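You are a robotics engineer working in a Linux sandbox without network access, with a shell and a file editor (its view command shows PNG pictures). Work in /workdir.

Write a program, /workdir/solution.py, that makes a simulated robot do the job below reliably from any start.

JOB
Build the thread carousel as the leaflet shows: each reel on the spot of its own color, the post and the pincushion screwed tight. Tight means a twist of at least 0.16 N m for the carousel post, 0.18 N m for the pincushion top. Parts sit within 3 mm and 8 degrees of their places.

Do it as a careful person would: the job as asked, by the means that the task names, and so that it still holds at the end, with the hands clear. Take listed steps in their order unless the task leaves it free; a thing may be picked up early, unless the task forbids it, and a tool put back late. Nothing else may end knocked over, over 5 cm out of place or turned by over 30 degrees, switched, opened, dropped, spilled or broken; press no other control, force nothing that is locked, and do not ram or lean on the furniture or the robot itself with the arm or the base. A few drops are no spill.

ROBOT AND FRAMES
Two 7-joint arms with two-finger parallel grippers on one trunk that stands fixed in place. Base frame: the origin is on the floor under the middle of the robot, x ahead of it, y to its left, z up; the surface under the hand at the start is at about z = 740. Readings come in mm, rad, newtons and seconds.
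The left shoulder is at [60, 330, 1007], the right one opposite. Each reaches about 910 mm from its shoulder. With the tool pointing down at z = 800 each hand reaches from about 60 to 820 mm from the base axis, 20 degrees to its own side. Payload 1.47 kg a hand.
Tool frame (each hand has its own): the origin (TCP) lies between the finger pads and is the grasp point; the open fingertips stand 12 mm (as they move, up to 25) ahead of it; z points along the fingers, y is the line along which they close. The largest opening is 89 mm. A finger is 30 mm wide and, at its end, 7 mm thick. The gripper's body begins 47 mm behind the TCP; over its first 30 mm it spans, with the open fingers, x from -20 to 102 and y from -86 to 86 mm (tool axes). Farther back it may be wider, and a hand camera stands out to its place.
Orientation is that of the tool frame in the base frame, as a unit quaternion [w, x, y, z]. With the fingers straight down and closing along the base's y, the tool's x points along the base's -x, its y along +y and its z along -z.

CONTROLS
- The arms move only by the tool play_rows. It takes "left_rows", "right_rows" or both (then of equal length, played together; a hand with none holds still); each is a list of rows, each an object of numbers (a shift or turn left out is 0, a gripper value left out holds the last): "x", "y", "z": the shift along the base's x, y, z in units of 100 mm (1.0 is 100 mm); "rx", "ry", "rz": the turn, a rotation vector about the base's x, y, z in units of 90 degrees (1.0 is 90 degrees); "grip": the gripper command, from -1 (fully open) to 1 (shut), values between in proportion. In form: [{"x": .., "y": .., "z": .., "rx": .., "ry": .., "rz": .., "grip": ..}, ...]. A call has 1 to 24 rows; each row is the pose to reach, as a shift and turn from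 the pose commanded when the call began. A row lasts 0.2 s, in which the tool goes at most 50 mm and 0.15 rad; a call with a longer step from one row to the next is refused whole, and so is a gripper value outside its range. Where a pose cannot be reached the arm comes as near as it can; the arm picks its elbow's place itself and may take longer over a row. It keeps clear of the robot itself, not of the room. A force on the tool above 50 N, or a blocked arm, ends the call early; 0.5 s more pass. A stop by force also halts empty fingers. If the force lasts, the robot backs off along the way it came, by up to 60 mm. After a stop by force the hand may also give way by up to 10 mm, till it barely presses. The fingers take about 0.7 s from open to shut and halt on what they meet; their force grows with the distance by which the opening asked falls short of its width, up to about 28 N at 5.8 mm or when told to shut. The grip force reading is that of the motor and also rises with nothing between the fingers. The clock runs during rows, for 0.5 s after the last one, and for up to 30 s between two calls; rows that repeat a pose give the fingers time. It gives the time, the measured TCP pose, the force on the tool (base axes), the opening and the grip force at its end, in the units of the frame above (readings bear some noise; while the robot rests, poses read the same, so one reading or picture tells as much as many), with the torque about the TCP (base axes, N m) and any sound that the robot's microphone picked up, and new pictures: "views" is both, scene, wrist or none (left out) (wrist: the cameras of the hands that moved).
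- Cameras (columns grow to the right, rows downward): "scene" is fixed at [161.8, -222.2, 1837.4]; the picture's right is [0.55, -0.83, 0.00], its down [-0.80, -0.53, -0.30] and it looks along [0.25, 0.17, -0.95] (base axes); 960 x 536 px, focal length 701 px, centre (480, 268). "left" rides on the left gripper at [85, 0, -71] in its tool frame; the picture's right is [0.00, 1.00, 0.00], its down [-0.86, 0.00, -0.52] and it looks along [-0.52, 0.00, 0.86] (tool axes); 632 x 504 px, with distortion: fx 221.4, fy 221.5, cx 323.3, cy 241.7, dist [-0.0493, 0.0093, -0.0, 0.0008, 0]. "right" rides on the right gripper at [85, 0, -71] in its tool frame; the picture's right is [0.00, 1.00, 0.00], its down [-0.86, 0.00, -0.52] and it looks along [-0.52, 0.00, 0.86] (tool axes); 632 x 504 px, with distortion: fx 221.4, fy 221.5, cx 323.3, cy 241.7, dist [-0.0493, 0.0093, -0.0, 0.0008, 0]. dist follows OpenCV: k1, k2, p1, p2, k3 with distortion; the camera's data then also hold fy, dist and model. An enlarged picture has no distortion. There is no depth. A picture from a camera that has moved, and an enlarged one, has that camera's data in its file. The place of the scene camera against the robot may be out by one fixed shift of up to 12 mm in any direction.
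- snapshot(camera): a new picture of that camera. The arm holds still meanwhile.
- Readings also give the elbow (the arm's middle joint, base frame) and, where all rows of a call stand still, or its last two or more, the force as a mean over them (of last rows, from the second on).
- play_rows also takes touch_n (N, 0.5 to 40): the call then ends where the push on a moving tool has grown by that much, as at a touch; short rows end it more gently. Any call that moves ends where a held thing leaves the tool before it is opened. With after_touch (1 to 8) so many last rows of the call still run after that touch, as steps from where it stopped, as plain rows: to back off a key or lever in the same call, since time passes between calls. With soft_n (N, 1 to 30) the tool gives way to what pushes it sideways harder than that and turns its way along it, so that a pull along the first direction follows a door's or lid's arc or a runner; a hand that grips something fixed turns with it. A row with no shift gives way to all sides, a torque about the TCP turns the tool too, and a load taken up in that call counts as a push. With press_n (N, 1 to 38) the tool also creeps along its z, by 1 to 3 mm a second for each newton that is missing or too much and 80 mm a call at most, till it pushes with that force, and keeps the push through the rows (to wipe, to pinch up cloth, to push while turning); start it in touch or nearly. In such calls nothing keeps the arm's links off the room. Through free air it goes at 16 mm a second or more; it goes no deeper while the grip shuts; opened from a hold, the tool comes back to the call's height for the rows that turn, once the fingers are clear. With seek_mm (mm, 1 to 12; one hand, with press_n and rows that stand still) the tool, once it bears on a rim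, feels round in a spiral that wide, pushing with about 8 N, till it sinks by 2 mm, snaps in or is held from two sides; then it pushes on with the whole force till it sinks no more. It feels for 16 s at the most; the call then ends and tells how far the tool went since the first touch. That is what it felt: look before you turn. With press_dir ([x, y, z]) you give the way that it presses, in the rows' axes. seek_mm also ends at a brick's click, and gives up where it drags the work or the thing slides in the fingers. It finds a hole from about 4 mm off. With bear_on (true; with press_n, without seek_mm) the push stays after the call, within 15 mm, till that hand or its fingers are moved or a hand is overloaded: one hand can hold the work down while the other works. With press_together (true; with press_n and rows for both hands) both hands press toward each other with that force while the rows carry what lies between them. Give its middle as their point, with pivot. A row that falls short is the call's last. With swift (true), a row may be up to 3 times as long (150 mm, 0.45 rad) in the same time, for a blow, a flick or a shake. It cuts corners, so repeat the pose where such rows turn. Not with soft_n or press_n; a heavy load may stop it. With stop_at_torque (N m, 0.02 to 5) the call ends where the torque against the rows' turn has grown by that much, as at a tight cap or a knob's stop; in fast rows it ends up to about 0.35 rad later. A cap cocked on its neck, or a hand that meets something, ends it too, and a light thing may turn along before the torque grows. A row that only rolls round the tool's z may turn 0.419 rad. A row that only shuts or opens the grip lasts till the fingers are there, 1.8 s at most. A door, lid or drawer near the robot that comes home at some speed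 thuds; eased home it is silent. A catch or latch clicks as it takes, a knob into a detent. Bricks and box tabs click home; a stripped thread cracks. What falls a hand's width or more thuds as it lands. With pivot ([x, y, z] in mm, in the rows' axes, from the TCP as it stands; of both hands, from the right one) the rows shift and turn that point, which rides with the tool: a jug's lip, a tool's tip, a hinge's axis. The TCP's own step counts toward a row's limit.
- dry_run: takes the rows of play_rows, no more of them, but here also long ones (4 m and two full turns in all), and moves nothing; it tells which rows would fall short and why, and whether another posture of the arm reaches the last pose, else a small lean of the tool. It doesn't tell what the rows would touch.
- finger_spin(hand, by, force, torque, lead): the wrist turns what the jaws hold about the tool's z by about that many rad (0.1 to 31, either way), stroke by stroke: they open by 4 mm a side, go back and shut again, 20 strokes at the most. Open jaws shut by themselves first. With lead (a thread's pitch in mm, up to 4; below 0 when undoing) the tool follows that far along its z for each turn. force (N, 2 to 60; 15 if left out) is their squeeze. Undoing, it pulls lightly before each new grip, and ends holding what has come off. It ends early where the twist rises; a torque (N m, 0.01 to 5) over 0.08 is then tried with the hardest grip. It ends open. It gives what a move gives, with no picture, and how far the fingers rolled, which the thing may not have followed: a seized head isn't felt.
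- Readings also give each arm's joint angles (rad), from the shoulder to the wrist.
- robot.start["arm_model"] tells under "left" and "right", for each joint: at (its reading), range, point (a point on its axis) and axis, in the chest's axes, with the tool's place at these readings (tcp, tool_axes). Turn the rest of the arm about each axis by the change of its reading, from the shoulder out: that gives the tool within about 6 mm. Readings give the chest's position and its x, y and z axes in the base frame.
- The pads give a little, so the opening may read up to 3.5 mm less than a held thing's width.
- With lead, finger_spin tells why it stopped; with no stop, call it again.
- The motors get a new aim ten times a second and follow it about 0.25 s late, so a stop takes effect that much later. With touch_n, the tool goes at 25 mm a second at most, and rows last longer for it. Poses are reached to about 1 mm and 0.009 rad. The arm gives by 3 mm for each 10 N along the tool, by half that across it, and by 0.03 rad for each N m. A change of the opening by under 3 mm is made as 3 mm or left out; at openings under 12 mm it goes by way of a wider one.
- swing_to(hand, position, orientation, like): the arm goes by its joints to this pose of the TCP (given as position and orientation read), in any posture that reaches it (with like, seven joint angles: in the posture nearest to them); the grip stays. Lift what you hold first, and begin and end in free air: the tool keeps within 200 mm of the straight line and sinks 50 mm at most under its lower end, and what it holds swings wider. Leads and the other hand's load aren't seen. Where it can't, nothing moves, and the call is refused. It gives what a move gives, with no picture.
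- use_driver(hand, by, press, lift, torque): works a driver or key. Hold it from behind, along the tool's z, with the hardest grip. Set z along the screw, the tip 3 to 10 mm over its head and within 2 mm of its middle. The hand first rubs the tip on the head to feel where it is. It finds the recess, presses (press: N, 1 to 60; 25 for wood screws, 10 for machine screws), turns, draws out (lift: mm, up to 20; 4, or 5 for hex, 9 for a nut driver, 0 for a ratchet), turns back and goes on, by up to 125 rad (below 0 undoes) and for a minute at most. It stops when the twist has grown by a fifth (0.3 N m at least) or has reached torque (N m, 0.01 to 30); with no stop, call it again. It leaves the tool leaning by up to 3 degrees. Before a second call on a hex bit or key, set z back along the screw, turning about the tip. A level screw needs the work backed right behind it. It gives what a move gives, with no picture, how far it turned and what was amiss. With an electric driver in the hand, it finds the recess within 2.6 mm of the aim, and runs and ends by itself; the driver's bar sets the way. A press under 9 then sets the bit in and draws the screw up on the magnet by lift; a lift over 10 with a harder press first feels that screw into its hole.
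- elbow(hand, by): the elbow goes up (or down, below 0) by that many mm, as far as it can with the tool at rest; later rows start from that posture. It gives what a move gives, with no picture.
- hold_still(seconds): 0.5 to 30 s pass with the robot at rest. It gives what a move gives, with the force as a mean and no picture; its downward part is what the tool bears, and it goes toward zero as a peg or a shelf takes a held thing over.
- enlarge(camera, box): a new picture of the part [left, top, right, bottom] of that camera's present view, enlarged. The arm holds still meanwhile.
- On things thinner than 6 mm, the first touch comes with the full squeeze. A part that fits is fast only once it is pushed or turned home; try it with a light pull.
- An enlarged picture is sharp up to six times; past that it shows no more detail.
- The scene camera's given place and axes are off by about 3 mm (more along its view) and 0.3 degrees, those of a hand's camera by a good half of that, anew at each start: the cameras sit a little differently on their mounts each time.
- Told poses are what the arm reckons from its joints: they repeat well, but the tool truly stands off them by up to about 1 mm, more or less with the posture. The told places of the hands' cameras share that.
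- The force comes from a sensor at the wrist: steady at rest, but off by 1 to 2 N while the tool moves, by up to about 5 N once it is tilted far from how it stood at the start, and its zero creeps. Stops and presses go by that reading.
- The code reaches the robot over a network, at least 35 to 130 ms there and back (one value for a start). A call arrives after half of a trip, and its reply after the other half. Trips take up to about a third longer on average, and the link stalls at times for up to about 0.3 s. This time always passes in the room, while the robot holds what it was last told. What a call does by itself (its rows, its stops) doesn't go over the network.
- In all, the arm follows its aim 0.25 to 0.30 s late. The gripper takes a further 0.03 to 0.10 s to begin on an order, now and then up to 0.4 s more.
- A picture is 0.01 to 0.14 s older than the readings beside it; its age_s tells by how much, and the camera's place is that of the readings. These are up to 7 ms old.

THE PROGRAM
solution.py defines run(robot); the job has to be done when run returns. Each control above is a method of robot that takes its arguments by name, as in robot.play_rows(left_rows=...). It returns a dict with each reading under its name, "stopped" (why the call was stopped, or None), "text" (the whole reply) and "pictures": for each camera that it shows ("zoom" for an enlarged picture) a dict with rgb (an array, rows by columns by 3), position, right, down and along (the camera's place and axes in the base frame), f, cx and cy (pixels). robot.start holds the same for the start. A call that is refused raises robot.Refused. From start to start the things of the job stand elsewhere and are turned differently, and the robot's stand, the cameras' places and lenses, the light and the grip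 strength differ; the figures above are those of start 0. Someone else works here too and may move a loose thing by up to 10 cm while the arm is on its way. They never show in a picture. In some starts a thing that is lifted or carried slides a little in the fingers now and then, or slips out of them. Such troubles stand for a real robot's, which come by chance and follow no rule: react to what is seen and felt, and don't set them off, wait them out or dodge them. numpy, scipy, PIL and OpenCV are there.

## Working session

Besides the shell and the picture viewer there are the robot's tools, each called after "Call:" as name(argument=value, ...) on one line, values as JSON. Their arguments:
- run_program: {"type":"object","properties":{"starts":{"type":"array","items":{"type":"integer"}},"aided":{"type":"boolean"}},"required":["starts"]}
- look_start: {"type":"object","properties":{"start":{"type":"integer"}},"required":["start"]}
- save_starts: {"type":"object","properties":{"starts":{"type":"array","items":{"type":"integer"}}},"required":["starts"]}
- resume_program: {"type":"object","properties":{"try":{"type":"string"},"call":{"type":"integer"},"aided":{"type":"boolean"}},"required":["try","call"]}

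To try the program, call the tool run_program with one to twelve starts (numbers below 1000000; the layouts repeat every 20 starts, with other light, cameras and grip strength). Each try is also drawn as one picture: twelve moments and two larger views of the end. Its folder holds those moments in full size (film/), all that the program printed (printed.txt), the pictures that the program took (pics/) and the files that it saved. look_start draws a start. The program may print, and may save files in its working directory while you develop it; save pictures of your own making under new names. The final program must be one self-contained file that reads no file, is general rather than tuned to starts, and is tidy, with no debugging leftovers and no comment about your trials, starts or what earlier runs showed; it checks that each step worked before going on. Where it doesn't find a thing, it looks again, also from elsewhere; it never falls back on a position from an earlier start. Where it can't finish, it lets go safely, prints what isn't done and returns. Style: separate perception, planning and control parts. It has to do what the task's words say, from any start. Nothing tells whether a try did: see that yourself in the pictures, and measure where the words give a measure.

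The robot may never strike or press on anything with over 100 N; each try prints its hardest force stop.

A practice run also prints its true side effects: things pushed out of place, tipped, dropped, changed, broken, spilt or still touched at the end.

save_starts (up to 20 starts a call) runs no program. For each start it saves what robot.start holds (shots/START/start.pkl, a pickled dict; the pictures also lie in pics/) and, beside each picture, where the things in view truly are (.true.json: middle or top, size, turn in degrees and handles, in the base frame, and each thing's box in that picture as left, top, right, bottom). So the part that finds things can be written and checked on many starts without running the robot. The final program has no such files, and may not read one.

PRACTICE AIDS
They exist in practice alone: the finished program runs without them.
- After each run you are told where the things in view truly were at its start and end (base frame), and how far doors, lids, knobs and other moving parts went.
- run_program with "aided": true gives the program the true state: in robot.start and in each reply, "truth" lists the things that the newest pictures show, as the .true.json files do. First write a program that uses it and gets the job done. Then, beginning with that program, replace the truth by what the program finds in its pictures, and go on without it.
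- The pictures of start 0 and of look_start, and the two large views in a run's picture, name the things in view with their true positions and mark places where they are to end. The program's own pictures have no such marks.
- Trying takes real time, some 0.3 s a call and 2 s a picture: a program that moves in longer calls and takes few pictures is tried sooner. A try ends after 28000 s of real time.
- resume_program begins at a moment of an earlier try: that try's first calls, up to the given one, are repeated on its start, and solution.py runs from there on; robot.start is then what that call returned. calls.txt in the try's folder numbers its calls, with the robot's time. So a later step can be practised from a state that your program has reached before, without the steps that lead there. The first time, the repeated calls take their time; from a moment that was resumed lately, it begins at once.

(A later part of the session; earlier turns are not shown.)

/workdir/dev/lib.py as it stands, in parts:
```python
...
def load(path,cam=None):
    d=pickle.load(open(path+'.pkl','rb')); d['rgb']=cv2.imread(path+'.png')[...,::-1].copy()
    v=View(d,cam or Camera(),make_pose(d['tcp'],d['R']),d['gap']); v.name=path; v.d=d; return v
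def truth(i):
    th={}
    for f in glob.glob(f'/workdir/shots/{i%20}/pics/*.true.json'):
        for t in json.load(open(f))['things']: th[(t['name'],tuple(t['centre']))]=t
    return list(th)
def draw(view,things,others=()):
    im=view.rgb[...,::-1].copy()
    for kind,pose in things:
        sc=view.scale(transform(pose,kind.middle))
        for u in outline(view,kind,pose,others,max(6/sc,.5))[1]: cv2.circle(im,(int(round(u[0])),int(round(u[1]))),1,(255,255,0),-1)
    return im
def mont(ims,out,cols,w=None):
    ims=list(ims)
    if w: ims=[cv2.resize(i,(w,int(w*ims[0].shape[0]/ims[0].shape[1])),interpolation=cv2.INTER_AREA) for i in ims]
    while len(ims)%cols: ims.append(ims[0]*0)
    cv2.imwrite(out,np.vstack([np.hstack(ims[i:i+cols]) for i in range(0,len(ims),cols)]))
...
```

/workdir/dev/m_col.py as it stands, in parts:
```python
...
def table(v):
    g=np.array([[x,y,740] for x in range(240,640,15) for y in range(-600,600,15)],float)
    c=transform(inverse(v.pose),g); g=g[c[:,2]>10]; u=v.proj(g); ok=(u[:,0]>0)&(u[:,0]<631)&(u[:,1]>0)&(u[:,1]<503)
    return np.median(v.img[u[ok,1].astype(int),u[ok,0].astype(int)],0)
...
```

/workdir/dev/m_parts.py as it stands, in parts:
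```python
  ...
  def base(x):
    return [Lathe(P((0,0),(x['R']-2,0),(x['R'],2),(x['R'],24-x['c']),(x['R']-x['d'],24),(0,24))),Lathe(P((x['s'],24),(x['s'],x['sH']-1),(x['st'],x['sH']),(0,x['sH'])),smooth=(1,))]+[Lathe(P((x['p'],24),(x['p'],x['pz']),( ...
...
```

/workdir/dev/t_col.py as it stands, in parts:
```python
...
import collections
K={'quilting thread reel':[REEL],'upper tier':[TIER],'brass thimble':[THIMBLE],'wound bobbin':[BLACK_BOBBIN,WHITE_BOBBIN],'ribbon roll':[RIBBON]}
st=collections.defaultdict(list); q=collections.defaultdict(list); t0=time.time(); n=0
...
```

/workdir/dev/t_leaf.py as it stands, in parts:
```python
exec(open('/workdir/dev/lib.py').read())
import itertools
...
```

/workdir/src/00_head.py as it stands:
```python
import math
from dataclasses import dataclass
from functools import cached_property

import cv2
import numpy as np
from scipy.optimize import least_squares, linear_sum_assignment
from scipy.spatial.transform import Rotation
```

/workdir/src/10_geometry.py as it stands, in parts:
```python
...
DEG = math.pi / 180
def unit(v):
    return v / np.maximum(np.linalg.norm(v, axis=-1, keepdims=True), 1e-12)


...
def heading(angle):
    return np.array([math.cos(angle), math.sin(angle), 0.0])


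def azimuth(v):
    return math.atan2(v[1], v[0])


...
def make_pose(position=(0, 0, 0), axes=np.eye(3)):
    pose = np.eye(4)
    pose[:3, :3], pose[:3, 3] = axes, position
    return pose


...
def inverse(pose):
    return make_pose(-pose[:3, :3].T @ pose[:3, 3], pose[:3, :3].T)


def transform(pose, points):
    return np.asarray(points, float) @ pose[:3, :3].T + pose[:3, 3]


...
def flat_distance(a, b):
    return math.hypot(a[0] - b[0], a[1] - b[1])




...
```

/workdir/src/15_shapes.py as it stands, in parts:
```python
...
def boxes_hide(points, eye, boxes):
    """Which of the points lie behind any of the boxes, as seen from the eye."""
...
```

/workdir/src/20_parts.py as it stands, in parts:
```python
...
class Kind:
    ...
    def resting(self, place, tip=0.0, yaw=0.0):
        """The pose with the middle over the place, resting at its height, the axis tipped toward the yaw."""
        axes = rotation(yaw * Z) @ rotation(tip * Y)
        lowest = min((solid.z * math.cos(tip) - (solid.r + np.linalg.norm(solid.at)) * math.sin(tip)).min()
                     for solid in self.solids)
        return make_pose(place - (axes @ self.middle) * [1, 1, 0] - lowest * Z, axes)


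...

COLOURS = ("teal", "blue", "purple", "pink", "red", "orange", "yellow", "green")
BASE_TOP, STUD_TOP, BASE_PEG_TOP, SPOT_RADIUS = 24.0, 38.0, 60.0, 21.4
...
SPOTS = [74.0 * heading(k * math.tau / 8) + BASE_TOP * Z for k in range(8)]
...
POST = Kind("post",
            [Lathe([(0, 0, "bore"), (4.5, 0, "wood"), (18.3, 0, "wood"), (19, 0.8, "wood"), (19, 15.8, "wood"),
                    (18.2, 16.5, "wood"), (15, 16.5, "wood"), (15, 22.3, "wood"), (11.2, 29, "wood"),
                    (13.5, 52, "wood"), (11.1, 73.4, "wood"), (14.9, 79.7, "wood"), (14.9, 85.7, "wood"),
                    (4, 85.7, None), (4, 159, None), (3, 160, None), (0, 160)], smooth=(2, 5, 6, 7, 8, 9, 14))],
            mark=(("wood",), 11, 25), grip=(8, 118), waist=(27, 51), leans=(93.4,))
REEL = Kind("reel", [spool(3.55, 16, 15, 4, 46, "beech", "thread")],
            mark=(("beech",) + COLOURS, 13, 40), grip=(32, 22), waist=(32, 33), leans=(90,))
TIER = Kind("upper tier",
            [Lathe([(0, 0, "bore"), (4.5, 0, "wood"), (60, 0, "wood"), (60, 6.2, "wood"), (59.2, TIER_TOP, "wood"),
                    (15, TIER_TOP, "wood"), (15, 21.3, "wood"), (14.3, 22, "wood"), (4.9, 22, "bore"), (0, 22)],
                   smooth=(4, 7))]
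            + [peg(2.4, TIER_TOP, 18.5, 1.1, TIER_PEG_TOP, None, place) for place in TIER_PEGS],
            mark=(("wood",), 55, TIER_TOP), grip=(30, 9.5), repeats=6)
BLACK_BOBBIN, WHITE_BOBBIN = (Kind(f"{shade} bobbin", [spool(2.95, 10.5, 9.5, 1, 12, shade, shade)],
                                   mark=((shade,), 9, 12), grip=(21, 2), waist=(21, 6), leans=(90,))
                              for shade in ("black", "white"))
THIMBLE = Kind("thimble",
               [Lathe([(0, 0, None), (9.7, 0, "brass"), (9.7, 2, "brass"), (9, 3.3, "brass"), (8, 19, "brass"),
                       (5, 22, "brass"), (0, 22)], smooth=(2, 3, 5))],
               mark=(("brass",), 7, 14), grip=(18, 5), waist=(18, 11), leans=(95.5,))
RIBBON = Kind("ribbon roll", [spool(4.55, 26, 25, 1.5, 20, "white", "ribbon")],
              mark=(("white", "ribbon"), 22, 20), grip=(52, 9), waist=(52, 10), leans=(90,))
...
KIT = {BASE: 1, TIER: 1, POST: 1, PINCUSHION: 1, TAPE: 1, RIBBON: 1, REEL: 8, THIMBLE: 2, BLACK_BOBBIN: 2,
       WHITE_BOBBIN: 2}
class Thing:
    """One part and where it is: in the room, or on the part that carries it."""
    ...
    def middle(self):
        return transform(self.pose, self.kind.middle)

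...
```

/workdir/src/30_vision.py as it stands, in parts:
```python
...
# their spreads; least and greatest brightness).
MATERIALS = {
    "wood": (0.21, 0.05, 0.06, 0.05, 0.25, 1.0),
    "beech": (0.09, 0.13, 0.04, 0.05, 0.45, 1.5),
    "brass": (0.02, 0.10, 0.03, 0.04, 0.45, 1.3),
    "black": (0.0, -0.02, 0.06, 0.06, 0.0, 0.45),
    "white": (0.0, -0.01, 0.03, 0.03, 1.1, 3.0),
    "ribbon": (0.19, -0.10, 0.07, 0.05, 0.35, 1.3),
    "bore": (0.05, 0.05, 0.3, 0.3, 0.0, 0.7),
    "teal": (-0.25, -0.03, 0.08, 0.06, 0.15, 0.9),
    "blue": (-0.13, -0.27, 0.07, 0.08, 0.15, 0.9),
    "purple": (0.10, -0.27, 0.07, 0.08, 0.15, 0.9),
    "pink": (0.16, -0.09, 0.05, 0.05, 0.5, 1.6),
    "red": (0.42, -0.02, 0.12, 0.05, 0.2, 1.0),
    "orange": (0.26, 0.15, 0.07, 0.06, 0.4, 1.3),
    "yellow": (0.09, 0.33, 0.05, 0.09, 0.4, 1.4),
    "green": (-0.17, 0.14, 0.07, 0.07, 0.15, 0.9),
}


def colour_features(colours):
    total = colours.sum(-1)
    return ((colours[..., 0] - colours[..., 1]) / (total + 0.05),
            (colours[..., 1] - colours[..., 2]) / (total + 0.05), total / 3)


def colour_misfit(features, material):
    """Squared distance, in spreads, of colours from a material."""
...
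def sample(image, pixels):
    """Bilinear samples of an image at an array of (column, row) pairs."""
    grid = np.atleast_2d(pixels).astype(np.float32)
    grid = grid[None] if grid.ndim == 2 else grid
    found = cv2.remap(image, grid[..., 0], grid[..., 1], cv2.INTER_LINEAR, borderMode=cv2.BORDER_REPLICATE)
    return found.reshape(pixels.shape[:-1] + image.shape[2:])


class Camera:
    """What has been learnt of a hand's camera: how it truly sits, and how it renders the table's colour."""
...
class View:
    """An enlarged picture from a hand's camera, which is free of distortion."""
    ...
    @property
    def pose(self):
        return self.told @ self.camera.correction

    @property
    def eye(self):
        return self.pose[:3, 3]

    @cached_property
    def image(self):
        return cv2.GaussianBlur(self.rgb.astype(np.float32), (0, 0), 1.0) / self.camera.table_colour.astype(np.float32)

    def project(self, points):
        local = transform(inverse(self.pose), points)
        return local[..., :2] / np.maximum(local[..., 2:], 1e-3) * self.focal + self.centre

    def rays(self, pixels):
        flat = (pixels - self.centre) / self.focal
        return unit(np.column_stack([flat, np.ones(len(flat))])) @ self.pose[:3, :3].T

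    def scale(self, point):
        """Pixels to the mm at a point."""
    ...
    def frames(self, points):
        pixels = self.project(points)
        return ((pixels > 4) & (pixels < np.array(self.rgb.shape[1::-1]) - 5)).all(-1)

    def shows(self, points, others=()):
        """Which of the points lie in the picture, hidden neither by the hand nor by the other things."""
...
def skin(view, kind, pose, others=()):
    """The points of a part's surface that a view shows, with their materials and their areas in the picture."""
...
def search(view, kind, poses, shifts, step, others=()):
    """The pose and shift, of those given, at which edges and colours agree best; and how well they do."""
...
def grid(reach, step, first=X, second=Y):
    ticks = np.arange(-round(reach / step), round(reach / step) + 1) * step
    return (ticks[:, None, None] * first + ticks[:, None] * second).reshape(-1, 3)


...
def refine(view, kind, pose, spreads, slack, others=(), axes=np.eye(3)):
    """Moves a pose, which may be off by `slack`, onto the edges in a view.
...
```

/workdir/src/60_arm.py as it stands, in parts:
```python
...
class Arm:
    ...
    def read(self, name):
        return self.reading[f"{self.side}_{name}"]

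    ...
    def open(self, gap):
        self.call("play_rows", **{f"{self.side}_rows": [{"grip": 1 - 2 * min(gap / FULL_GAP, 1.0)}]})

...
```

```bash
cd /workdir && python - <<'EOF'
import re
s=open('src/30_vision.py').read()
a=s.index('MATERIALS = {'); b=s.index('}\n',a)+2
s=s[:a]+'''MATERIALS = {
    "wood": (0.15, 0.04, 0.035, 0.025, 0.3, 0.8),
    "beech": (0.06, 0.09, 0.02, 0.025, 0.6, 1.3),
    "brass": (0.02, 0.06, 0.018, 0.022, 0.45, 1.1),
    "black": (0.0, -0.01, 0.025, 0.025, 0.0, 0.42),
    "white": (0.0, -0.01, 0.015, 0.015, 1.1, 3.0),
    "ribbon": (0.11, -0.04, 0.035, 0.025, 0.4, 0.9),
    "bore": (0.05, 0.05, 0.3, 0.3, 0.0, 0.6),
    "teal": (-0.13, -0.01, 0.04, 0.03, 0.25, 0.75),
    "blue": (-0.05, -0.15, 0.03, 0.04, 0.25, 0.8),
    "purple": (0.07, -0.14, 0.03, 0.04, 0.25, 0.75),
    "pink": (0.14, -0.05, 0.035, 0.025, 0.5, 1.2),
    "red": (0.29, 0.01, 0.06, 0.025, 0.22, 0.7),
    "orange": (0.20, 0.11, 0.04, 0.03, 0.35, 0.9),
    "yellow": (0.07, 0.21, 0.025, 0.05, 0.35, 1.0),
    "green": (-0.10, 0.11, 0.035, 0.035, 0.2, 0.7),
}
'''+s[b:]
s=s.replace('''    def project(self, points):
        local''','''    @cached_property
    def features(self):
        return colour_features(self.image)

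    def project(self, points):
        local''')
open('src/30_vision.py','w').write(s)
EOF
cat > src/40_finding.py <<'EOF'


# =============================================================================
# Perception: finding the leaflet and the parts
# =============================================================================

CELL = 2.5
TABLE_CELLS = np.stack(np.meshgrid(np.arange(140, 860, CELL), np.arange(-760, 760, CELL), [0.0], indexing="ij"), -1)[:, :, 0]
GOOD_FIT = 0.42


def table_colour(views, level):
    cells = TABLE_CELLS[40:-90:5, 50:-50:5].reshape(-1, 3) + level * Z
    return np.median(np.vstack([sample(view.rgb, view.project(cells))[view.frames(cells)] for view in views]), axis=0)


def triangulate(first, second):
    """The places of the features that two views share."""
    (keys, looks), (other_keys, other_looks) = (
        cv2.SIFT_create(1500).detectAndCompute(cv2.cvtColor(view.rgb, cv2.COLOR_RGB2GRAY), None) for view in (first, second))
    if min(len(keys), len(other_keys)) < 10:
        return np.zeros((0, 3))
    matches = [best for best, next_best in cv2.BFMatcher().knnMatch(looks, other_looks, k=2)
               if best.distance < 0.8 * next_best.distance]
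    rays = first.rays(np.reshape([keys[match.queryIdx].pt for match in matches], (-1, 2)))
    other_rays = second.rays(np.reshape([other_keys[match.trainIdx].pt for match in matches], (-1, 2)))
    normals, baseline = np.cross(rays, other_rays), second.eye - first.eye
    depths = (np.cross(baseline, other_rays) * normals).sum(1) / ((normals ** 2).sum(1) + 1e-12)
    return (first.eye + depths[:, None] * rays)[(np.abs(unit(normals) @ baseline) < 2) & (depths > 80) & (depths < 700)]


class Leaflet:
    """The leaflet on its stand: a leaning sheet whose x axis runs along its foot and whose y axis runs up it."""

    WIDTH, HEIGHT, BLANK_BORDER = 380.0, 320.0, 18.0

    def __init__(self, points, level):
        centre = points.mean(0)
        normal = np.linalg.svd(points - centre, full_matrices=False)[2][2]
        normal *= np.sign(normal[2])
        across = unit(np.cross(Z, normal))
        up = np.cross(normal, across)
        left, right = np.percentile((points - centre) @ across, (1, 99))
        half = max((right - left) / 2 + self.BLANK_BORDER, self.WIDTH - (right - left) / 2 - self.BLANK_BORDER)
        foot = centre + across * (left + right) / 2 + up * (level - centre[2]) / up[2]
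        self.pose = make_pose(foot, np.column_stack([across, up, normal]))
        self.box = np.array([[(-half, 0, -6), (half, self.HEIGHT, -2)]])
        sheet = np.meshgrid(np.linspace(-half, half, 48), np.linspace(0, self.HEIGHT, 40), [0.0])
        self.points = transform(self.pose, np.stack(sheet, -1).reshape(-1, 3))

    @classmethod
    def find(cls, views, level):
        """The leaflet as the largest leaning plane of printed features, or None."""
        pairs = [pair for pair in combinations(views, 2)
                 if 30 < np.linalg.norm(pair[0].eye - pair[1].eye) < 130 and pair[0].camera is pair[1].camera]
        points = np.vstack([triangulate(*pair) for pair in pairs] + [np.zeros((0, 3))])
        points = points[(points[:, 2] > level + 8) & (points[:, 2] < level + cls.HEIGHT)]
        best = points[:0]
        for trio in np.random.default_rng(0).choice(points, (400, 3)) if len(points) else ():
            normal = unit(np.cross(trio[1] - trio[0], trio[2] - trio[0]))
            near = points[np.abs((points - trio[0]) @ normal) < 4]
            if 0.25 < abs(normal[2]) < 0.75 and len(near) > len(best):
                best = near
        return cls(best, level) if len(best) >= 25 else None

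    def hull(self):
        return self.points

    def hides(self, points, eye):
        into = inverse(self.pose)
        return boxes_hide(transform(into, points), transform(into, eye), self.box)


def likely_places(view, kind, level, others, count):
    """The places on the table at which a view shows the largest patches of a kind's colours."""
    misfit = np.min([colour_misfit(view.features, material) for material in kind.mark_materials], axis=0)
    cells = TABLE_CELLS + (level + kind.mark_height) * Z
    likeness = sample(1 / (1 + (misfit / 4) ** 2), view.project(cells)) * view.frames(cells)
    radius = kind.mark_radius / CELL
    response = cv2.GaussianBlur(likeness, (0, 0), 0.5 * radius) - 0.6 * cv2.GaussianBlur(likeness, (0, 0), 1.3 * radius)
    peaks = (response == cv2.dilate(response, np.ones((int(radius) + 2,) * 2))) & (response > 0.12)
    marks = cells[peaks][np.argsort(-response[peaks])]
    marks = marks[view.shows(marks, others)]
    return marks[:count] - kind.mark_height * Z


def fit_on_table(view, kind, place, others, tip=0.0, reach=12.0):
    """The best fit of a part that rests near a place on the table, upright or tipped over."""
    step = max(1.0, kind.size / 25)
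    if tip:
        yaws, spreads = np.arange(0, math.tau, 2.5 * step / kind.size), (6, 6, 1.5, 0.01, 0.01, 0.2)
    else:
        yaws = np.arange(0, math.tau / kind.repeats, 1.5 * step / kind.size) if kind.repeats else [0.0]
        spreads = (6, 6, 1.5, 0.003, 0.003, 0.1)
    pose, _ = search(view, kind, [kind.resting(place, tip, yaw) for yaw in yaws], grid(reach, step), step, others)
    return refine(view, kind, pose, spreads, 2 * step, others)


def overlap(thing, other):
    return np.linalg.norm(thing.middle - other.middle) < 0.9 * (thing.kind.radius + other.kind.radius)


def covers(thing, marks):
    """Which of the points lie on or in a thing's bounding cylinder."""
    local = transform(inverse(thing.pose), marks)
    return ((np.hypot(local[..., 0], local[..., 1]) < thing.kind.radius + 3)
            & (np.abs(local[..., 2] - thing.kind.height / 2) < thing.kind.height / 2 + 15))


def find_parts(views, kind, count, level, others, tips):
    """Up to so many parts of a kind on the table, the surest first. The others are what is already known."""
    found = []
    for view in views:
        for place in likely_places(view, kind, level, others, count + 3):
            if any(covers(thing, place + kind.mark_height * Z) for thing in others if isinstance(thing, Thing)):
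                continue
            for tip in tips:
                fit = fit_on_table(view, kind, place, others, tip, 0.5 * kind.height + 5 if tip else 0.25 * kind.radius + 8)
                thing = Thing(kind, fit.pose)
                found.append((fit.quality * math.sqrt(view.shows(thing.hull()).mean()), thing))
    parts = []
    for quality, thing in sorted(found, key=lambda entry: -entry[0]):
        thing.quality = quality
        if quality > GOOD_FIT and not any(overlap(thing, other) for other in parts + others if isinstance(other, Thing)):
            parts.append(thing)
    return parts[:count]


def median_colour(samples):
    return colour_features(np.median(np.vstack(samples), axis=0))


def name_colours(colours, names):
    """Gives each of the colours a name of its own."""
    misfits = np.array([[colour_misfit(colour, name) for name in names] for colour in colours])
    return [names[column] for column in linear_sum_assignment(np.sqrt(misfits))[1]]


def thread_colour(views, reel, others):
    """The colour of a reel's thread, or None if the views show too little of it."""
    samples = []
    for view in views:
        points, materials, areas = skin(view, REEL, reel.pose, others)
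        if areas[materials == "thread"].sum() > 120:
            samples.append(sample(view.image, view.project(points[materials == "thread"])))
    return median_colour(samples) if samples else None


def spot_colours(views, base):
    colours = []
    for spot in SPOTS:
        ring = transform(base.pose, [spot + 13 * heading(angle) for angle in np.arange(0, math.tau, 0.3)])
        colours.append(median_colour([sample(view.image, view.project(ring))[view.shows(ring)] for view in views]))
    return name_colours(colours, COLOURS)
EOF
sed -i 's/from functools import cached_property/from functools import cached_property\nfrom itertools import combinations/' src/00_head.py
cat >> dev/lib.py <<'EOF'
def loadv(path,cams,use=False):
    d=pickle.load(open(path+'.pkl','rb')); d['rgb']=cv2.imread(path+'.jpg')[...,::-1].copy()
    cam=cams.setdefault(d['side'],Camera())
    if use: cam.correction=d['correction']; cam.table_colour=d['table']
    v=View(d,cam,make_pose(d['tcp'],d['R']),d['gap']); v.name=path; v.d=d; return v
def survey8(run,n=16):
    cams={}; vs=[loadv(f'{run}/v{k:03d}',cams) for k in range(n)]
    for c in cams.values(): c.table_colour=table_colour([v for v in vs if v.camera is c],740)
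    return vs
def one(path): return loadv(path,{},True)
EOF
cat > dev/t_det.py <<'EOF'
exec(open('/workdir/dev/lib.py').read())
GOOD_FIT=0.15
K={'quilting thread reel':[REEL],'upper tier':[TIER],'brass thimble':[THIMBLE],'wound bobbin':[BLACK_BOBBIN,WHITE_BOBBIN],'ribbon roll':[RIBBON]}
for i in map(int,sys.argv[1:]):
    vs=survey8(f'runs/008_start{i}'); t0=time.time()
    L=Leaflet.find(vs,740); print(i,'leaflet',L.pose[:3,3],round(math.asin(L.pose[2,2])/DEG,1),round(azimuth(-L.pose[:3,2])/DEG,1),L.box[0,1,0].round(),round(time.time()-t0,1))
    known=[L]; tr=truth(i); line=''
    for kind,n in KIT.items():
        t0=time.time()
        ps=find_parts(vs,kind,n+1,740,known,kind.leans if kind is POST else [0.]); known+=ps[:n]
        T=[c for nm,c in tr if kind in K.get(nm,[])]
        err=[min(flat_distance(p.middle,c) for c in T) for p in ps[:n]] if T else []
        line+=f'{kind.name[:7]} {ps[:n][-1].quality if ps else 0:.2f}/{ps[n].quality if len(ps)>n else 0:.2f}'+(f' e{max(err):.0f}' if err else '')+(' MISSING' if len(ps)<n else '')+f' {time.time()-t0:.0f}s|'
    print(line)
    reels=[t for t in known[1:] if t.kind is REEL]
    cols=[thread_colour(vs,r,[o for o in known if o is not r]) for r in reels]
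    if None in cols: print('no colour')
    else:
        nm=name_colours(cols,COLOURS); print([(n,round(float(colour_misfit(c,n)),1)) for n,c in zip(nm,cols)])
    print(spot_colours(vs,known[1]),known[1].pose[:3,3])
    mont([draw(v,[(t.kind,t.pose) for t in known[1:]],[L]) for v in vs],f'tmp/det{i}.png',4,480)
EOF
python dev/t_det.py 3 8
```

```text
3 leaflet [655.08 -11.12 740.  ] 29.7 -0.1 277.0 0.7
base 0.69/0.00 5s|upper t 0.82/0.00 e1 2s|post 0.44/0.00 8s|pincush 0.63/0.26 1s|tape me 0.65/0.19 1s|ribbon  0.30/0.25 e270 3s|reel 0.63/0.30 e4 3s|thimble 0.94/0.73 e2 3s|black b 0.80/0.38 e2 3s|white b 0.50/0.38 e399 4s|
[('purple', 0.9), ('green', 0.8), ('pink', 0.3), ('red', 0.2), ('blue', 0.7), ('yellow', 0.5), ('orange', 0.5), ('teal', 0.1)]
['teal', 'blue', 'purple', 'pink', 'red', 'orange', 'yellow', 'green'] [424.48 -97.   740.87]
8 leaflet [661.1  -16.98 740.  ] 29.8 -1.0 282.0 0.6
base 0.69/0.00 4s|upper t 0.83/0.00 e2 2s|post 0.56/0.00 8s|pincush 0.71/0.24 1s|tape me 0.79/0.24 1s|ribbon  0.84/0.29 e2 3s|reel 0.64/0.25 e3 3s|thimble 0.79/0.72 e2 2s|black b 0.91/0.37 e3 3s|white b 0.69/0.31 e126 3s|
[('green', 0.1), ('orange', 0.6), ('pink', 0.2), ('red', 0.3), ('yellow', 0.1), ('purple', 0.2), ('teal', 0.3), ('blue', 0.5)]
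['blue', 'purple', 'pink', 'red', 'orange', 'yellow', 'green', 'teal'] [426.27 -51.31 737.8 ]
```

View /workdir/tmp/det3.png

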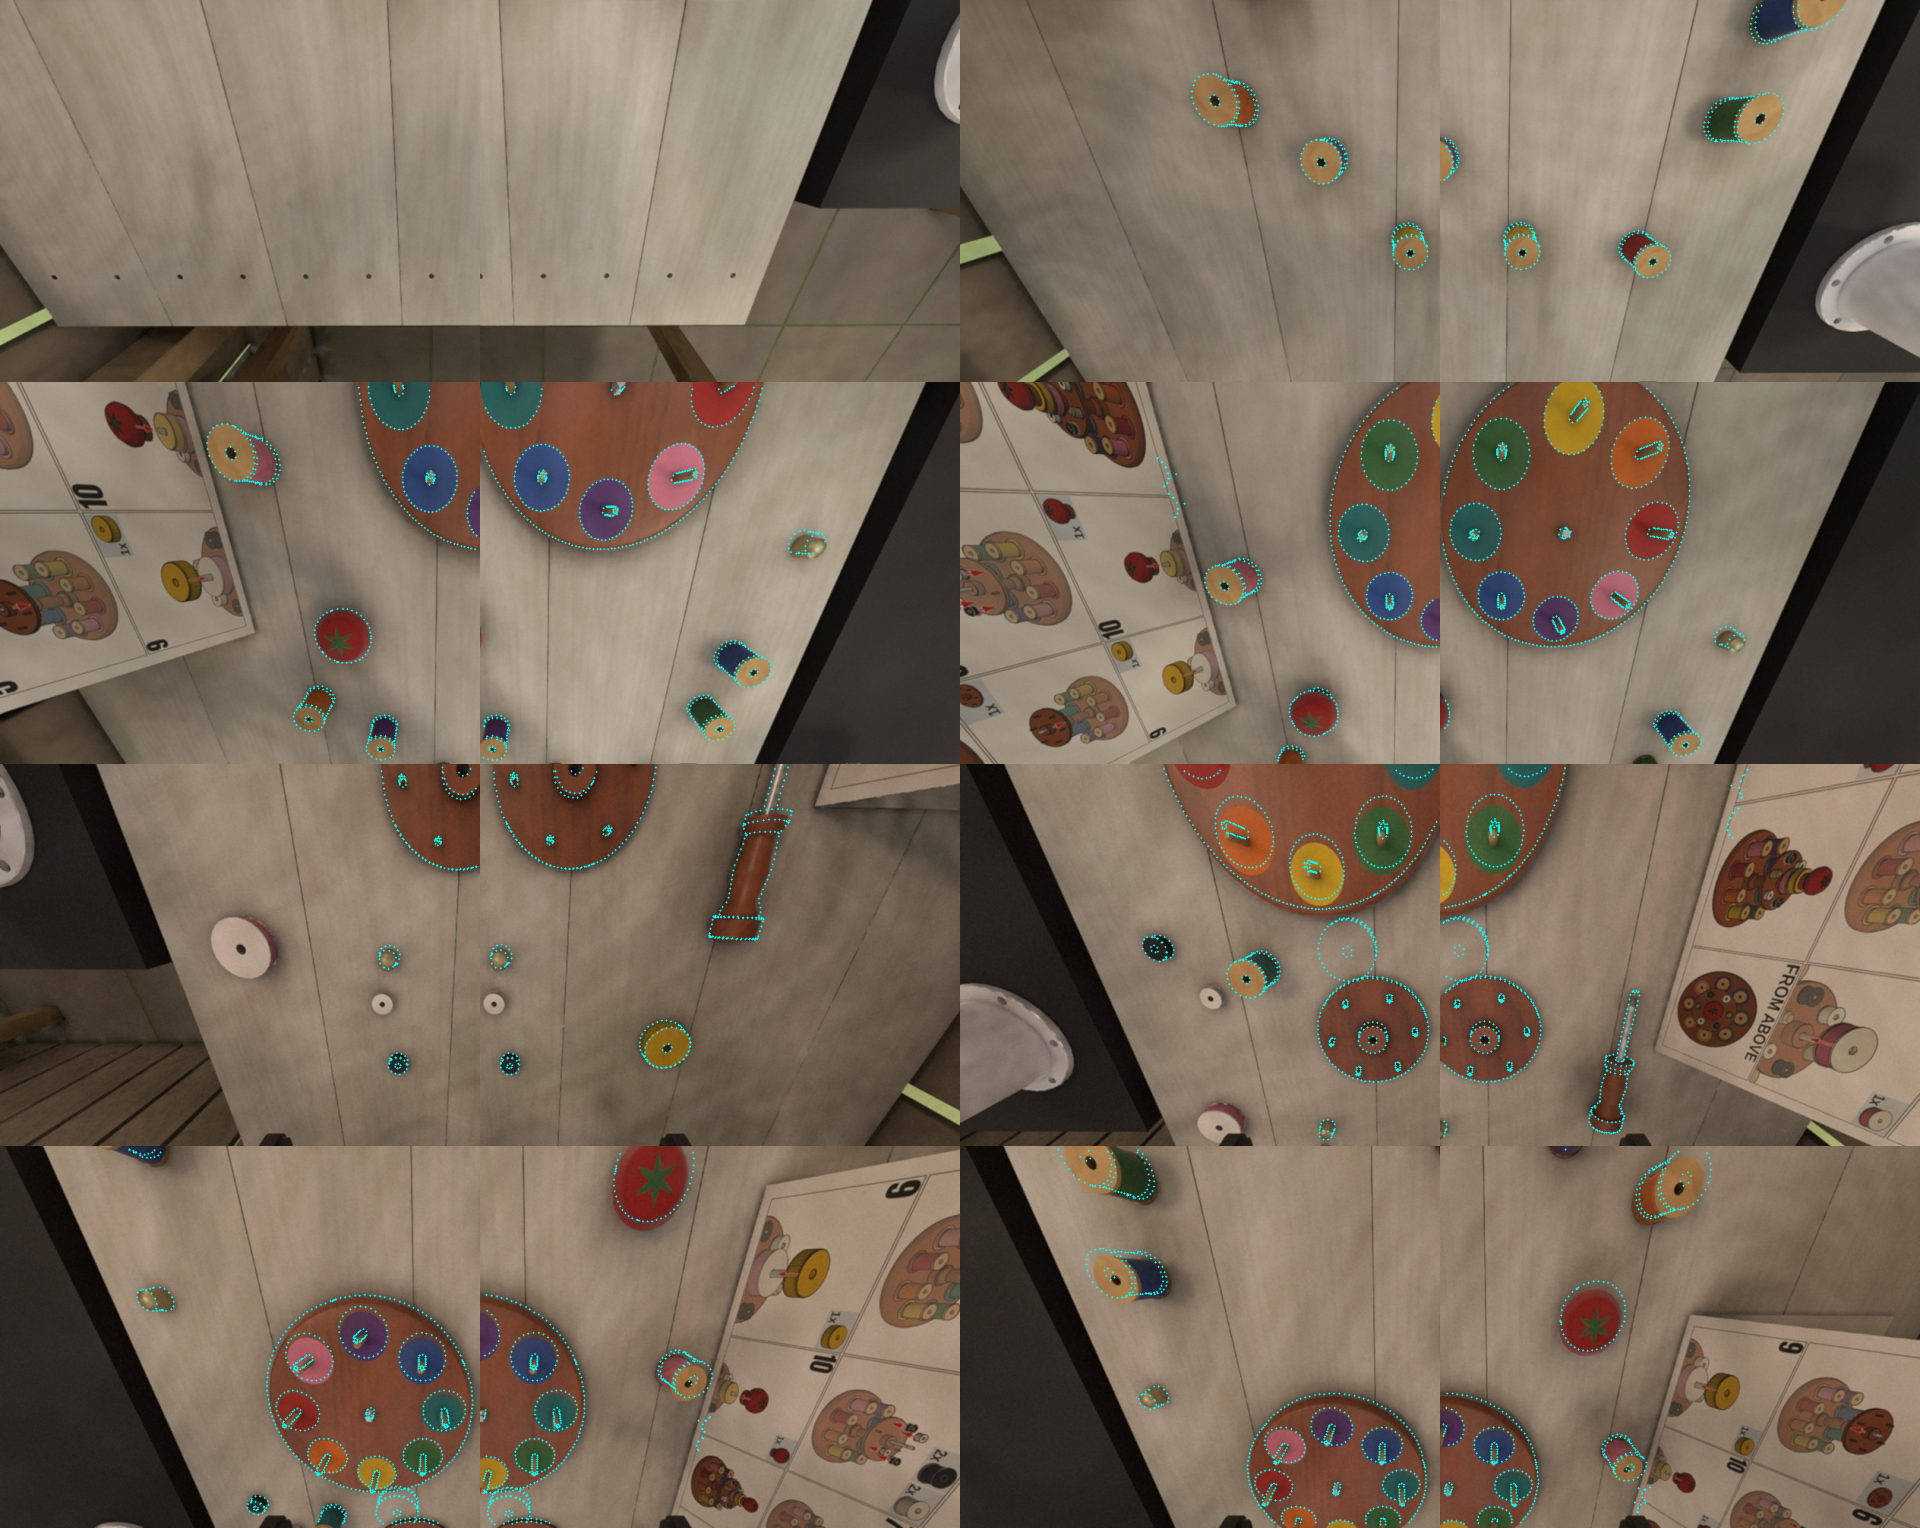

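```bash
cd /workdir && cat > dev/t_tmp.py <<'EOF'
exec(open('/workdir/dev/lib.py').read())
vs=survey8('runs/008_start3')
def hit(v,px,z=740):
    r=v.rays(np.array([px],float)*632/480)[0]; return v.eye+r*(z-v.eye[2])/r[2]
print(hit(vs[4],(254,632-382)),hit(vs[6],(1234-960,705-382)),hit(vs[11],(1657-1440,1046-764)),hit(vs[9],(816-480,805-764)))
for i in (3,8,12,13):
    vs=survey8(f'runs/008_start{i}')
    print([len(triangulate(vs[a],vs[b])) for a,b in ((4,6),(5,7),(12,14),(13,15),(4,7),(13,14))])
    for a,b in ((4,6),(13,15)):
        P=triangulate(vs[a],vs[b]); P=P[(P[:,2]>750)&(P[:,0]>620)]; print(len(P),np.percentile(P[:,1],[0,2,98,100]),np.percentile(P[:,2],[0,100]))
EOF
python dev/t_tmp.py
```

```text
[662.31  87.05 740.  ] [663.46  88.67 740.  ] [ 658.34 -334.87  740.  ] [ 657.28 -338.27  740.  ]
[76, 12, 13, 92, 0, 1]
75 [-93.76 -90.25  73.57  74.64] [754.42 874.55]
83 [-105.03  -91.16   68.66   69.88] [750.32 865.31]
[86, 2, 12, 72, 1, 2]
73 [-98.14 -97.27  62.26  63.11] [754.45 870.4 ]
56 [-92.15 -85.01  60.24  60.73] [750.31 859.36]
[135, 13, 18, 121, 1, 2]
124 [-60.81 -52.82 102.84 105.37] [754.54 905.1 ]
113 [-57.18 -54.6   89.16  89.51] [757.91 896.02]
[52, 7, 14, 119, 1, 5]
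48 [-92.75 -89.08  99.22 104.82] [755.31 828.11]
109 [-128.97 -124.03   84.14   92.47] [754.12 898.59]
```

```bash
cd /workdir && python - <<'EOF'
s=open('src/30_vision.py').read()
s=s.replace('''        return cv2.GaussianBlur(self.rgb.astype(np.float32), (0, 0), 1.0) / self.camera.table_colour.astype(np.float32)
''','''        """The colours relative to the table's, freed of broad light and shade."""
        image = cv2.GaussianBlur(self.rgb.astype(np.float32), (0, 0), 1.0) / self.camera.table_colour.astype(np.float32)
        features = colour_features(image[4::8, 4::8])
        bare = (colour_misfit(features, "table") < 4).astype(np.float32)
        spread = 40 * self.focal / (self.eye[2] - TABLE_LEVEL) / 8
        light, share = (cv2.GaussianBlur(layer, (0, 0), spread, borderType=cv2.BORDER_CONSTANT)
                        for layer in (bare * features[2], bare))
        return image / cv2.resize((light + 0.03) / (share + 0.03), image.shape[1::-1])[..., None]
''')
s=s.replace('''MATERIALS = {
''','''MATERIALS = {
    "table": (0.0, 0.0, 0.015, 0.015, 0.65, 1.5),
''')
open('src/30_vision.py','w').write(s)
s=open('src/20_parts.py').read()
s=s.replace('''COLOURS = (''','''TABLE_LEVEL = 740.0
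COLOURS = (''')
open('src/20_parts.py','w').write(s)
s=open('src/40_finding.py').read()
s=s.replace('380.0, 320.0, 18.0','425.0, 320.0, 25.0').replace('@ normal) < 4]','@ normal) < 7]')
a=s.index('def likely_places'); b=s.index('def fit_on_table')
s=s[:a]+'''def likely_places(view, kind, level, others, count):
    """The places on the table at which a view shows the largest patches of a kind's colours."""
    cells = TABLE_CELLS + (level + kind.mark_height) * Z
    rows, columns = np.nonzero(view.frames(cells[::8, ::8]))
    if not len(rows):
        return []
    cells = cells[8 * rows.min():8 * rows.max() + 8, 8 * columns.min():8 * columns.max() + 8]
    features = colour_features(sample(view.image, view.project(cells)))
    misfit = np.min([colour_misfit(features, material) for material in kind.mark_materials], axis=0)
    likeness = view.frames(cells) / (1 + (misfit / 4) ** 2)
    radius = kind.mark_radius / CELL
    response = cv2.GaussianBlur(likeness, (0, 0), 0.5 * radius) - 0.7 * cv2.GaussianBlur(likeness, (0, 0), 1.3 * radius)
    peaks = (response == cv2.dilate(response, np.ones((int(radius) + 2,) * 2))) & (response > 0.12)
    marks = cells[peaks][np.argsort(-response[peaks])]
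    free = view.shows(marks, others)
    for other in others:
        free &= ~other.covers(marks)
    return marks[free][:count] - kind.mark_height * Z


def bare_around(view, thing, level, others):
    """The share of the ring around a thing in which a view shows the bare table."""
    ring = [thing.middle * [1, 1, 0] + level * Z + (thing.kind.size + 8) * heading(angle)
            for angle in np.arange(0, math.tau, 0.15)]
    ring = np.array(ring)[view.shows(np.array(ring), others + [thing])]
    if not len(ring):
        return 0.0
    return (colour_misfit(colour_features(sample(view.image, view.project(ring))), "table") < 9).mean()


'''+s[b:]
a=s.index('def overlap'); b=s.index('def median_colour')
s=s[:a]+'''def find_parts(views, kind, count, level, others, tips):
    """Up to so many parts of a kind on the table, the surest first. The others are what is already known."""
    found = []
    for view in views:
        sure = [thing for quality, thing in found if quality > SURE_FIT]
        for place in likely_places(view, kind, level, others + sure, count + 2):
            for tip in tips:
                fit = fit_on_table(view, kind, place, others, tip, 0.15 * kind.height + 10 if tip else 0.2 * kind.radius + 8)
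                thing = Thing(kind, fit.pose)
                in_view, bare = view.shows(thing.hull()).mean(), bare_around(view, thing, level, others)
                found.append((fit.quality * math.sqrt(in_view) * min(bare / 0.6, 1), thing))
    parts = []
    for quality, thing in sorted(found, key=lambda entry: -entry[0]):
        thing.quality = quality
        if quality > GOOD_FIT and not any(other.covers(thing.middle) for other in parts + others):
            parts.append(thing)
    return parts[:count]


'''+s[b:]
s=s.replace('GOOD_FIT = 0.42','GOOD_FIT, SURE_FIT = 0.42, 0.65')
s=s.replace('''    def hides(self, points, eye):
        into = inverse(self.pose)
        return boxes''','''    def covers(self, points):
        """Which of the points lie behind the sheet."""
        local = transform(inverse(self.pose), points)
        return (np.abs(local[..., 0]) < self.box[0, 1, 0] - self.BLANK_BORDER) & (local[..., 2] < 0)

    def hides(self, points, eye):
        into = inverse(self.pose)
        return boxes''')
open('src/40_finding.py','w').write(s)
s=open('src/20_parts.py').read()
s=s.replace('''    def hides(self, points, eye):
        into = inverse(self.pose)
        return self.kind''','''    def covers(self, points):
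        """Which of the points lie in or close to the cylinder that holds it."""
        local = transform(inverse(self.pose), points) - self.kind.middle
        return ((np.hypot(local[..., 0], local[..., 1]) < self.kind.radius + 5)
                & (np.abs(local[..., 2]) < self.kind.height / 2 + (25 if self.standing else 5)))

    def hides(self, points, eye):
        into = inverse(self.pose)
        return self.kind''')
open('src/20_parts.py','w').write(s)
s=open('src/30_vision.py').read()
s=s.replace('''    @cached_property
    def features(self):
        return colour_features(self.image)

''','')
open('src/30_vision.py','w').write(s)
s=open('dev/t_det.py').read()
s=s.replace("    known=[L]","    L.box[0,:,0]=np.clip(L.box[0,:,0],-240,240); known=[L]")
s=s.replace("print([(n,round(float(colour_misfit(c,n)),1)) for n,c in zip(nm,cols)])","line2=max(round(float(colour_misfit(c,n)),1) for n,c in zip(nm,cols))")
s=s.replace("print(spot_colours(vs,known[1]),known[1].pose[:3,3])","print(line2,''.join(c[0] for c in spot_colours(vs,known[1])),known[1].pose[:3,3])")
s=s.replace("+(' MISSING'","+(f' @{ps[n].middle[:2].round()}' if len(ps)>n and ps[n].quality>.4 else '')+(' MISSING'")
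open('dev/t_det.py','w').write(s)
EOF
(python dev/t_det.py 3 8 5 11 12 > tmp/a.txt &  python dev/t_det.py 13 14 15 16 17 > tmp/b.txt; wait); cat tmp/a.txt tmp/b.txt
```

```text
3 leaflet [655.24 -11.   740.  ] 29.7 -0.2 315.0 0.8
base 0.70/0.00 1s|upper t 0.81/0.18 e1 1s|post 0.45/0.22 9s|pincush 0.62/0.20 0s|tape me 0.63/0.17 1s|ribbon  0.29/0.24 e270 2s|reel 0.59/0.25 e4 2s|thimble 0.93/0.61 e2 @[528. 239.] 2s|black b 0.77/0.27 e2 2s|white b 0.25/0.23 e316 3s|
1.1 bpproygt [424.47 -96.98 740.83]
8 leaflet [661.07 -16.96 740.  ] 29.9 -1.0 320.0 0.6
base 0.66/0.00 2s|upper t 0.82/0.23 e2 1s|post 0.55/0.28 11s|pincush 0.71/0.25 0s|tape me 0.81/0.18 1s|ribbon  0.31/0.24 e228 2s|reel 0.65/0.21 e3 2s|thimble 0.82/0.80 e258 @[528. 230.] 2s|black b 0.86/0.29 e2 2s|white b 0.31/0.28 e182 3s|
0.6 tbpproyg [427.28 -50.91 741.79]
5 leaflet [644.84 -14.86 740.  ] 29.7 -0.2 269.0 0.7
base 0.69/0.00 2s|upper t 0.83/0.00 e2 1s|post 0.54/0.00 13s|pincush 0.61/0.00 1s|tape me 0.74/0.16 1s|ribbon  0.25/0.23 e167 3s|reel 0.65/0.15 e2 2s|thimble 0.67/0.63 e1 @[317. 140.] 2s|black b 0.69/0.21 e3 2s|white b 0.22/0.21 e133 3s|
1.5 tbpproyg [424.44 -50.83 737.68]
11 leaflet [696.74 -23.56 740.  ] 29.7 1.0 321.0 0.7
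base 0.63/0.00 2s|upper t 0.79/0.26 e1 1s|post 0.46/0.31 14s|pincush 0.65/0.27 1s|tape me 0.76/0.20 1s|ribbon  0.26/0.21 e418 2s|reel 0.23/0.22 e430 2s|thimble 0.67/0.55 e2 @[464. 180.] 2s|black b 0.87/0.39 e3 2s|white b 0.28/0.27 e587 3s|
83.7 tbpproyg [472.96 -49.44 741.35]
12 leaflet [664.19  23.93 740.  ] 30.2 1.8 320.0 0.7
base 0.67/0.00 2s|upper t 0.69/0.00 e1 1s|post 0.56/0.25 15s|pincush 0.50/0.00 0s|tape me 0.77/0.21 1s|ribbon  0.28/0.24 e198 3s|reel 0.23/0.19 e9 2s|thimble 0.73/0.57 e1 @[600. 103.] 3s|black b 0.87/0.31 e3 3s|white b 0.31/0.23 e495 3s|
1.2 tbpproyg [422.32  48.22 738.09]
13 leaflet [720.95 -13.24 740.  ] 29.7 -1.1 289.0 0.9
base 0.63/0.00 3s|upper t 0.74/0.00 e1 1s|post 0.57/0.18 9s|pincush 0.74/0.00 0s|tape me 0.77/0.17 1s|ribbon  0.28/0.23 e426 2s|reel 0.65/0.19 e3 1s|thimble 0.73/0.59 e1 @[514. 231.] 2s|black b 0.78/0.43 e4 @[ 202. -415.] 2s|white b 0.29/0.26 e462 3s|
1.6 tbpproyg [474.63  49.99 741.03]
14 leaflet [763.16 -17.91 740.  ] 29.2 4.5 288.0 0.7
base 0.68/0.00 2s|upper t 0.79/0.00 e2 1s|post 0.42/0.00 12s|pincush 0.63/0.15 0s|tape me 0.72/0.17 1s|ribbon  0.66/0.21 e0 2s|reel 0.63/0.21 e3 2s|thimble 0.70/0.41 e3 @[ 333. -140.] 2s|black b 0.69/0.42 e3 @[284.  38.] 3s|white b 0.30/0.24 e178 3s|
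1.0 tbpproyg [525.6  -52.55 736.39]
15 leaflet [603.9   16.97 740.  ] 30.1 -7.3 323.0 0.8
base 0.65/0.00 3s|upper t 0.73/0.16 e3 1s|post 0.26/0.00 8s|pincush 0.71/0.00 0s|tape me 0.66/0.29 1s|ribbon  0.79/0.37 e1 3s|reel 0.62/0.20 e3 2s|thimble 0.68/0.61 e4 @[371. -82.] 2s|black b 0.33/0.32 e155 3s|white b 0.26/0.26 e325 3s|
1.6 bpproygt [425.96 102.54 739.57]
16 leaflet [628.31   3.51 740.  ] 29.9 -3.2 320.0 0.8
base 0.64/0.00 4s|upper t 0.75/0.00 e3 2s|post 0.69/0.26 11s|pincush 0.62/0.00 0s|tape me 0.65/0.25 1s|ribbon  0.79/0.33 e3 3s|reel 0.58/0.18 e2 2s|thimble 0.67/0.36 e2 2s|black b 0.38/0.37 e410 3s|white b 0.29/0.27 e413 3s|
4.7 bpproygt [425.63 102.23 739.78]
17 leaflet [767.7   18.81 740.  ] 30.4 0.0 277.0 0.7
base 0.67/0.00 1s|upper t 0.77/0.15 e1 1s|post 0.53/0.21 13s|pincush 0.65/0.00 1s|tape me 0.72/0.21 1s|ribbon  0.31/0.23 e448 3s|reel 0.64/0.16 e3 2s|thimble 0.78/0.76 e335 @[ 625. -152.] 2s|black b 0.84/0.40 e2 3s|white b 0.28/0.25 e483 3s|
2.8 bpproygt [522.71   1.43 739.38]
```

```bash
cd /workdir && cat > dev/t_tmp.py <<'EOF'
exec(open('/workdir/dev/lib.py').read())
tiles=[]
for i in (3,8,5,11,12,13,14,15,16,17):
    vs=survey8(f'runs/008_start{i}'); out=[]
    for nm,c in truth(i):
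        if nm not in('ribbon roll','wound bobbin'): continue
        k=RIBBON if nm[0]=='r' else WHITE_BOBBIN
        for v in vs:
            P=np.array([c[0],c[1],740.])
            if v.shows(transform(k.resting(P),k.hull)).all():
                f=fit_on_table(v,k,P,[],0,8); pts,m,a=skin(v,k,f.pose); ft=np.median(colour_features(sample(v.image,v.project(pts[m=='white']))),1)
                if ft[2]>.6: out.append(f'{nm[0]} {ft[0]:.3f} {ft[1]:.3f} {ft[2]:.2f} e{f.edges:.2f}')
                break
    print(i,out)
for i,P in ((3,(528,239)),(8,(528,230)),(5,(317,140)),(12,(600,103))):
    vs=survey8(f'runs/008_start{i}'); best=None
    for v in vs:
        P3=np.array([*P,740.])
        if v.frames(P3):
            f=fit_on_table(v,THIMBLE,P3,[],0,4)
            if best is None or f.quality>best[0].quality: best=f,v
    f,v=best; u=v.project(P3).astype(int); im=np.pad(draw(v,[(THIMBLE,f.pose)]),((60,60),(60,60),(0,0)))[u[1]:u[1]+120,u[0]:u[0]+120]; tiles.append(cv2.resize(im,(300,300))); print(f.edges,f.colours)
mont(tiles,'tmp/m.png',4)
EOF
python dev/t_tmp.py
```

```text
3 ['w -0.012 -0.016 1.20 e0.82', 'w -0.008 -0.015 1.03 e0.76', 'r -0.009 -0.016 1.24 e0.77']
8 ['w -0.006 -0.009 0.97 e0.81', 'w -0.002 -0.004 1.25 e0.79', 'r -0.004 -0.010 1.20 e0.85']
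5 ['w -0.003 -0.010 0.91 e0.72', 'w -0.006 -0.013 1.04 e0.84', 'r -0.006 -0.015 1.23 e0.86']
11 ['w -0.008 -0.010 1.08 e0.87', 'w -0.008 -0.010 1.03 e0.81', 'r -0.007 -0.015 1.24 e0.81']
12 ['w -0.003 -0.004 1.06 e0.61', 'w -0.002 -0.016 1.09 e0.85', 'r -0.007 -0.024 1.29 e0.77']
13 ['w -0.006 -0.008 1.07 e0.83', 'w -0.011 -0.014 1.32 e0.89', 'r -0.004 -0.018 1.16 e0.78']
14 ['w -0.008 -0.005 1.06 e0.81', 'w -0.010 -0.019 1.26 e0.82', 'r -0.011 -0.013 1.25 e0.84']
15 ['w -0.004 -0.012 1.08 e0.86', 'w -0.014 -0.031 1.42 e0.81', 'r -0.012 -0.008 1.22 e0.81']
16 ['w -0.007 -0.014 1.27 e0.81', 'w -0.004 -0.010 1.28 e0.85', 'r -0.004 -0.016 1.15 e0.83']
17 ['w -0.013 -0.009 1.38 e0.86', 'w -0.012 -0.011 1.18 e0.81', 'r -0.011 -0.015 1.22 e0.84']
0.27830887 0.23908426402293959
0.4375 0.298929953350293
0.28370008 0.22532246208699724
0.3127964 0.2934390357821336
```

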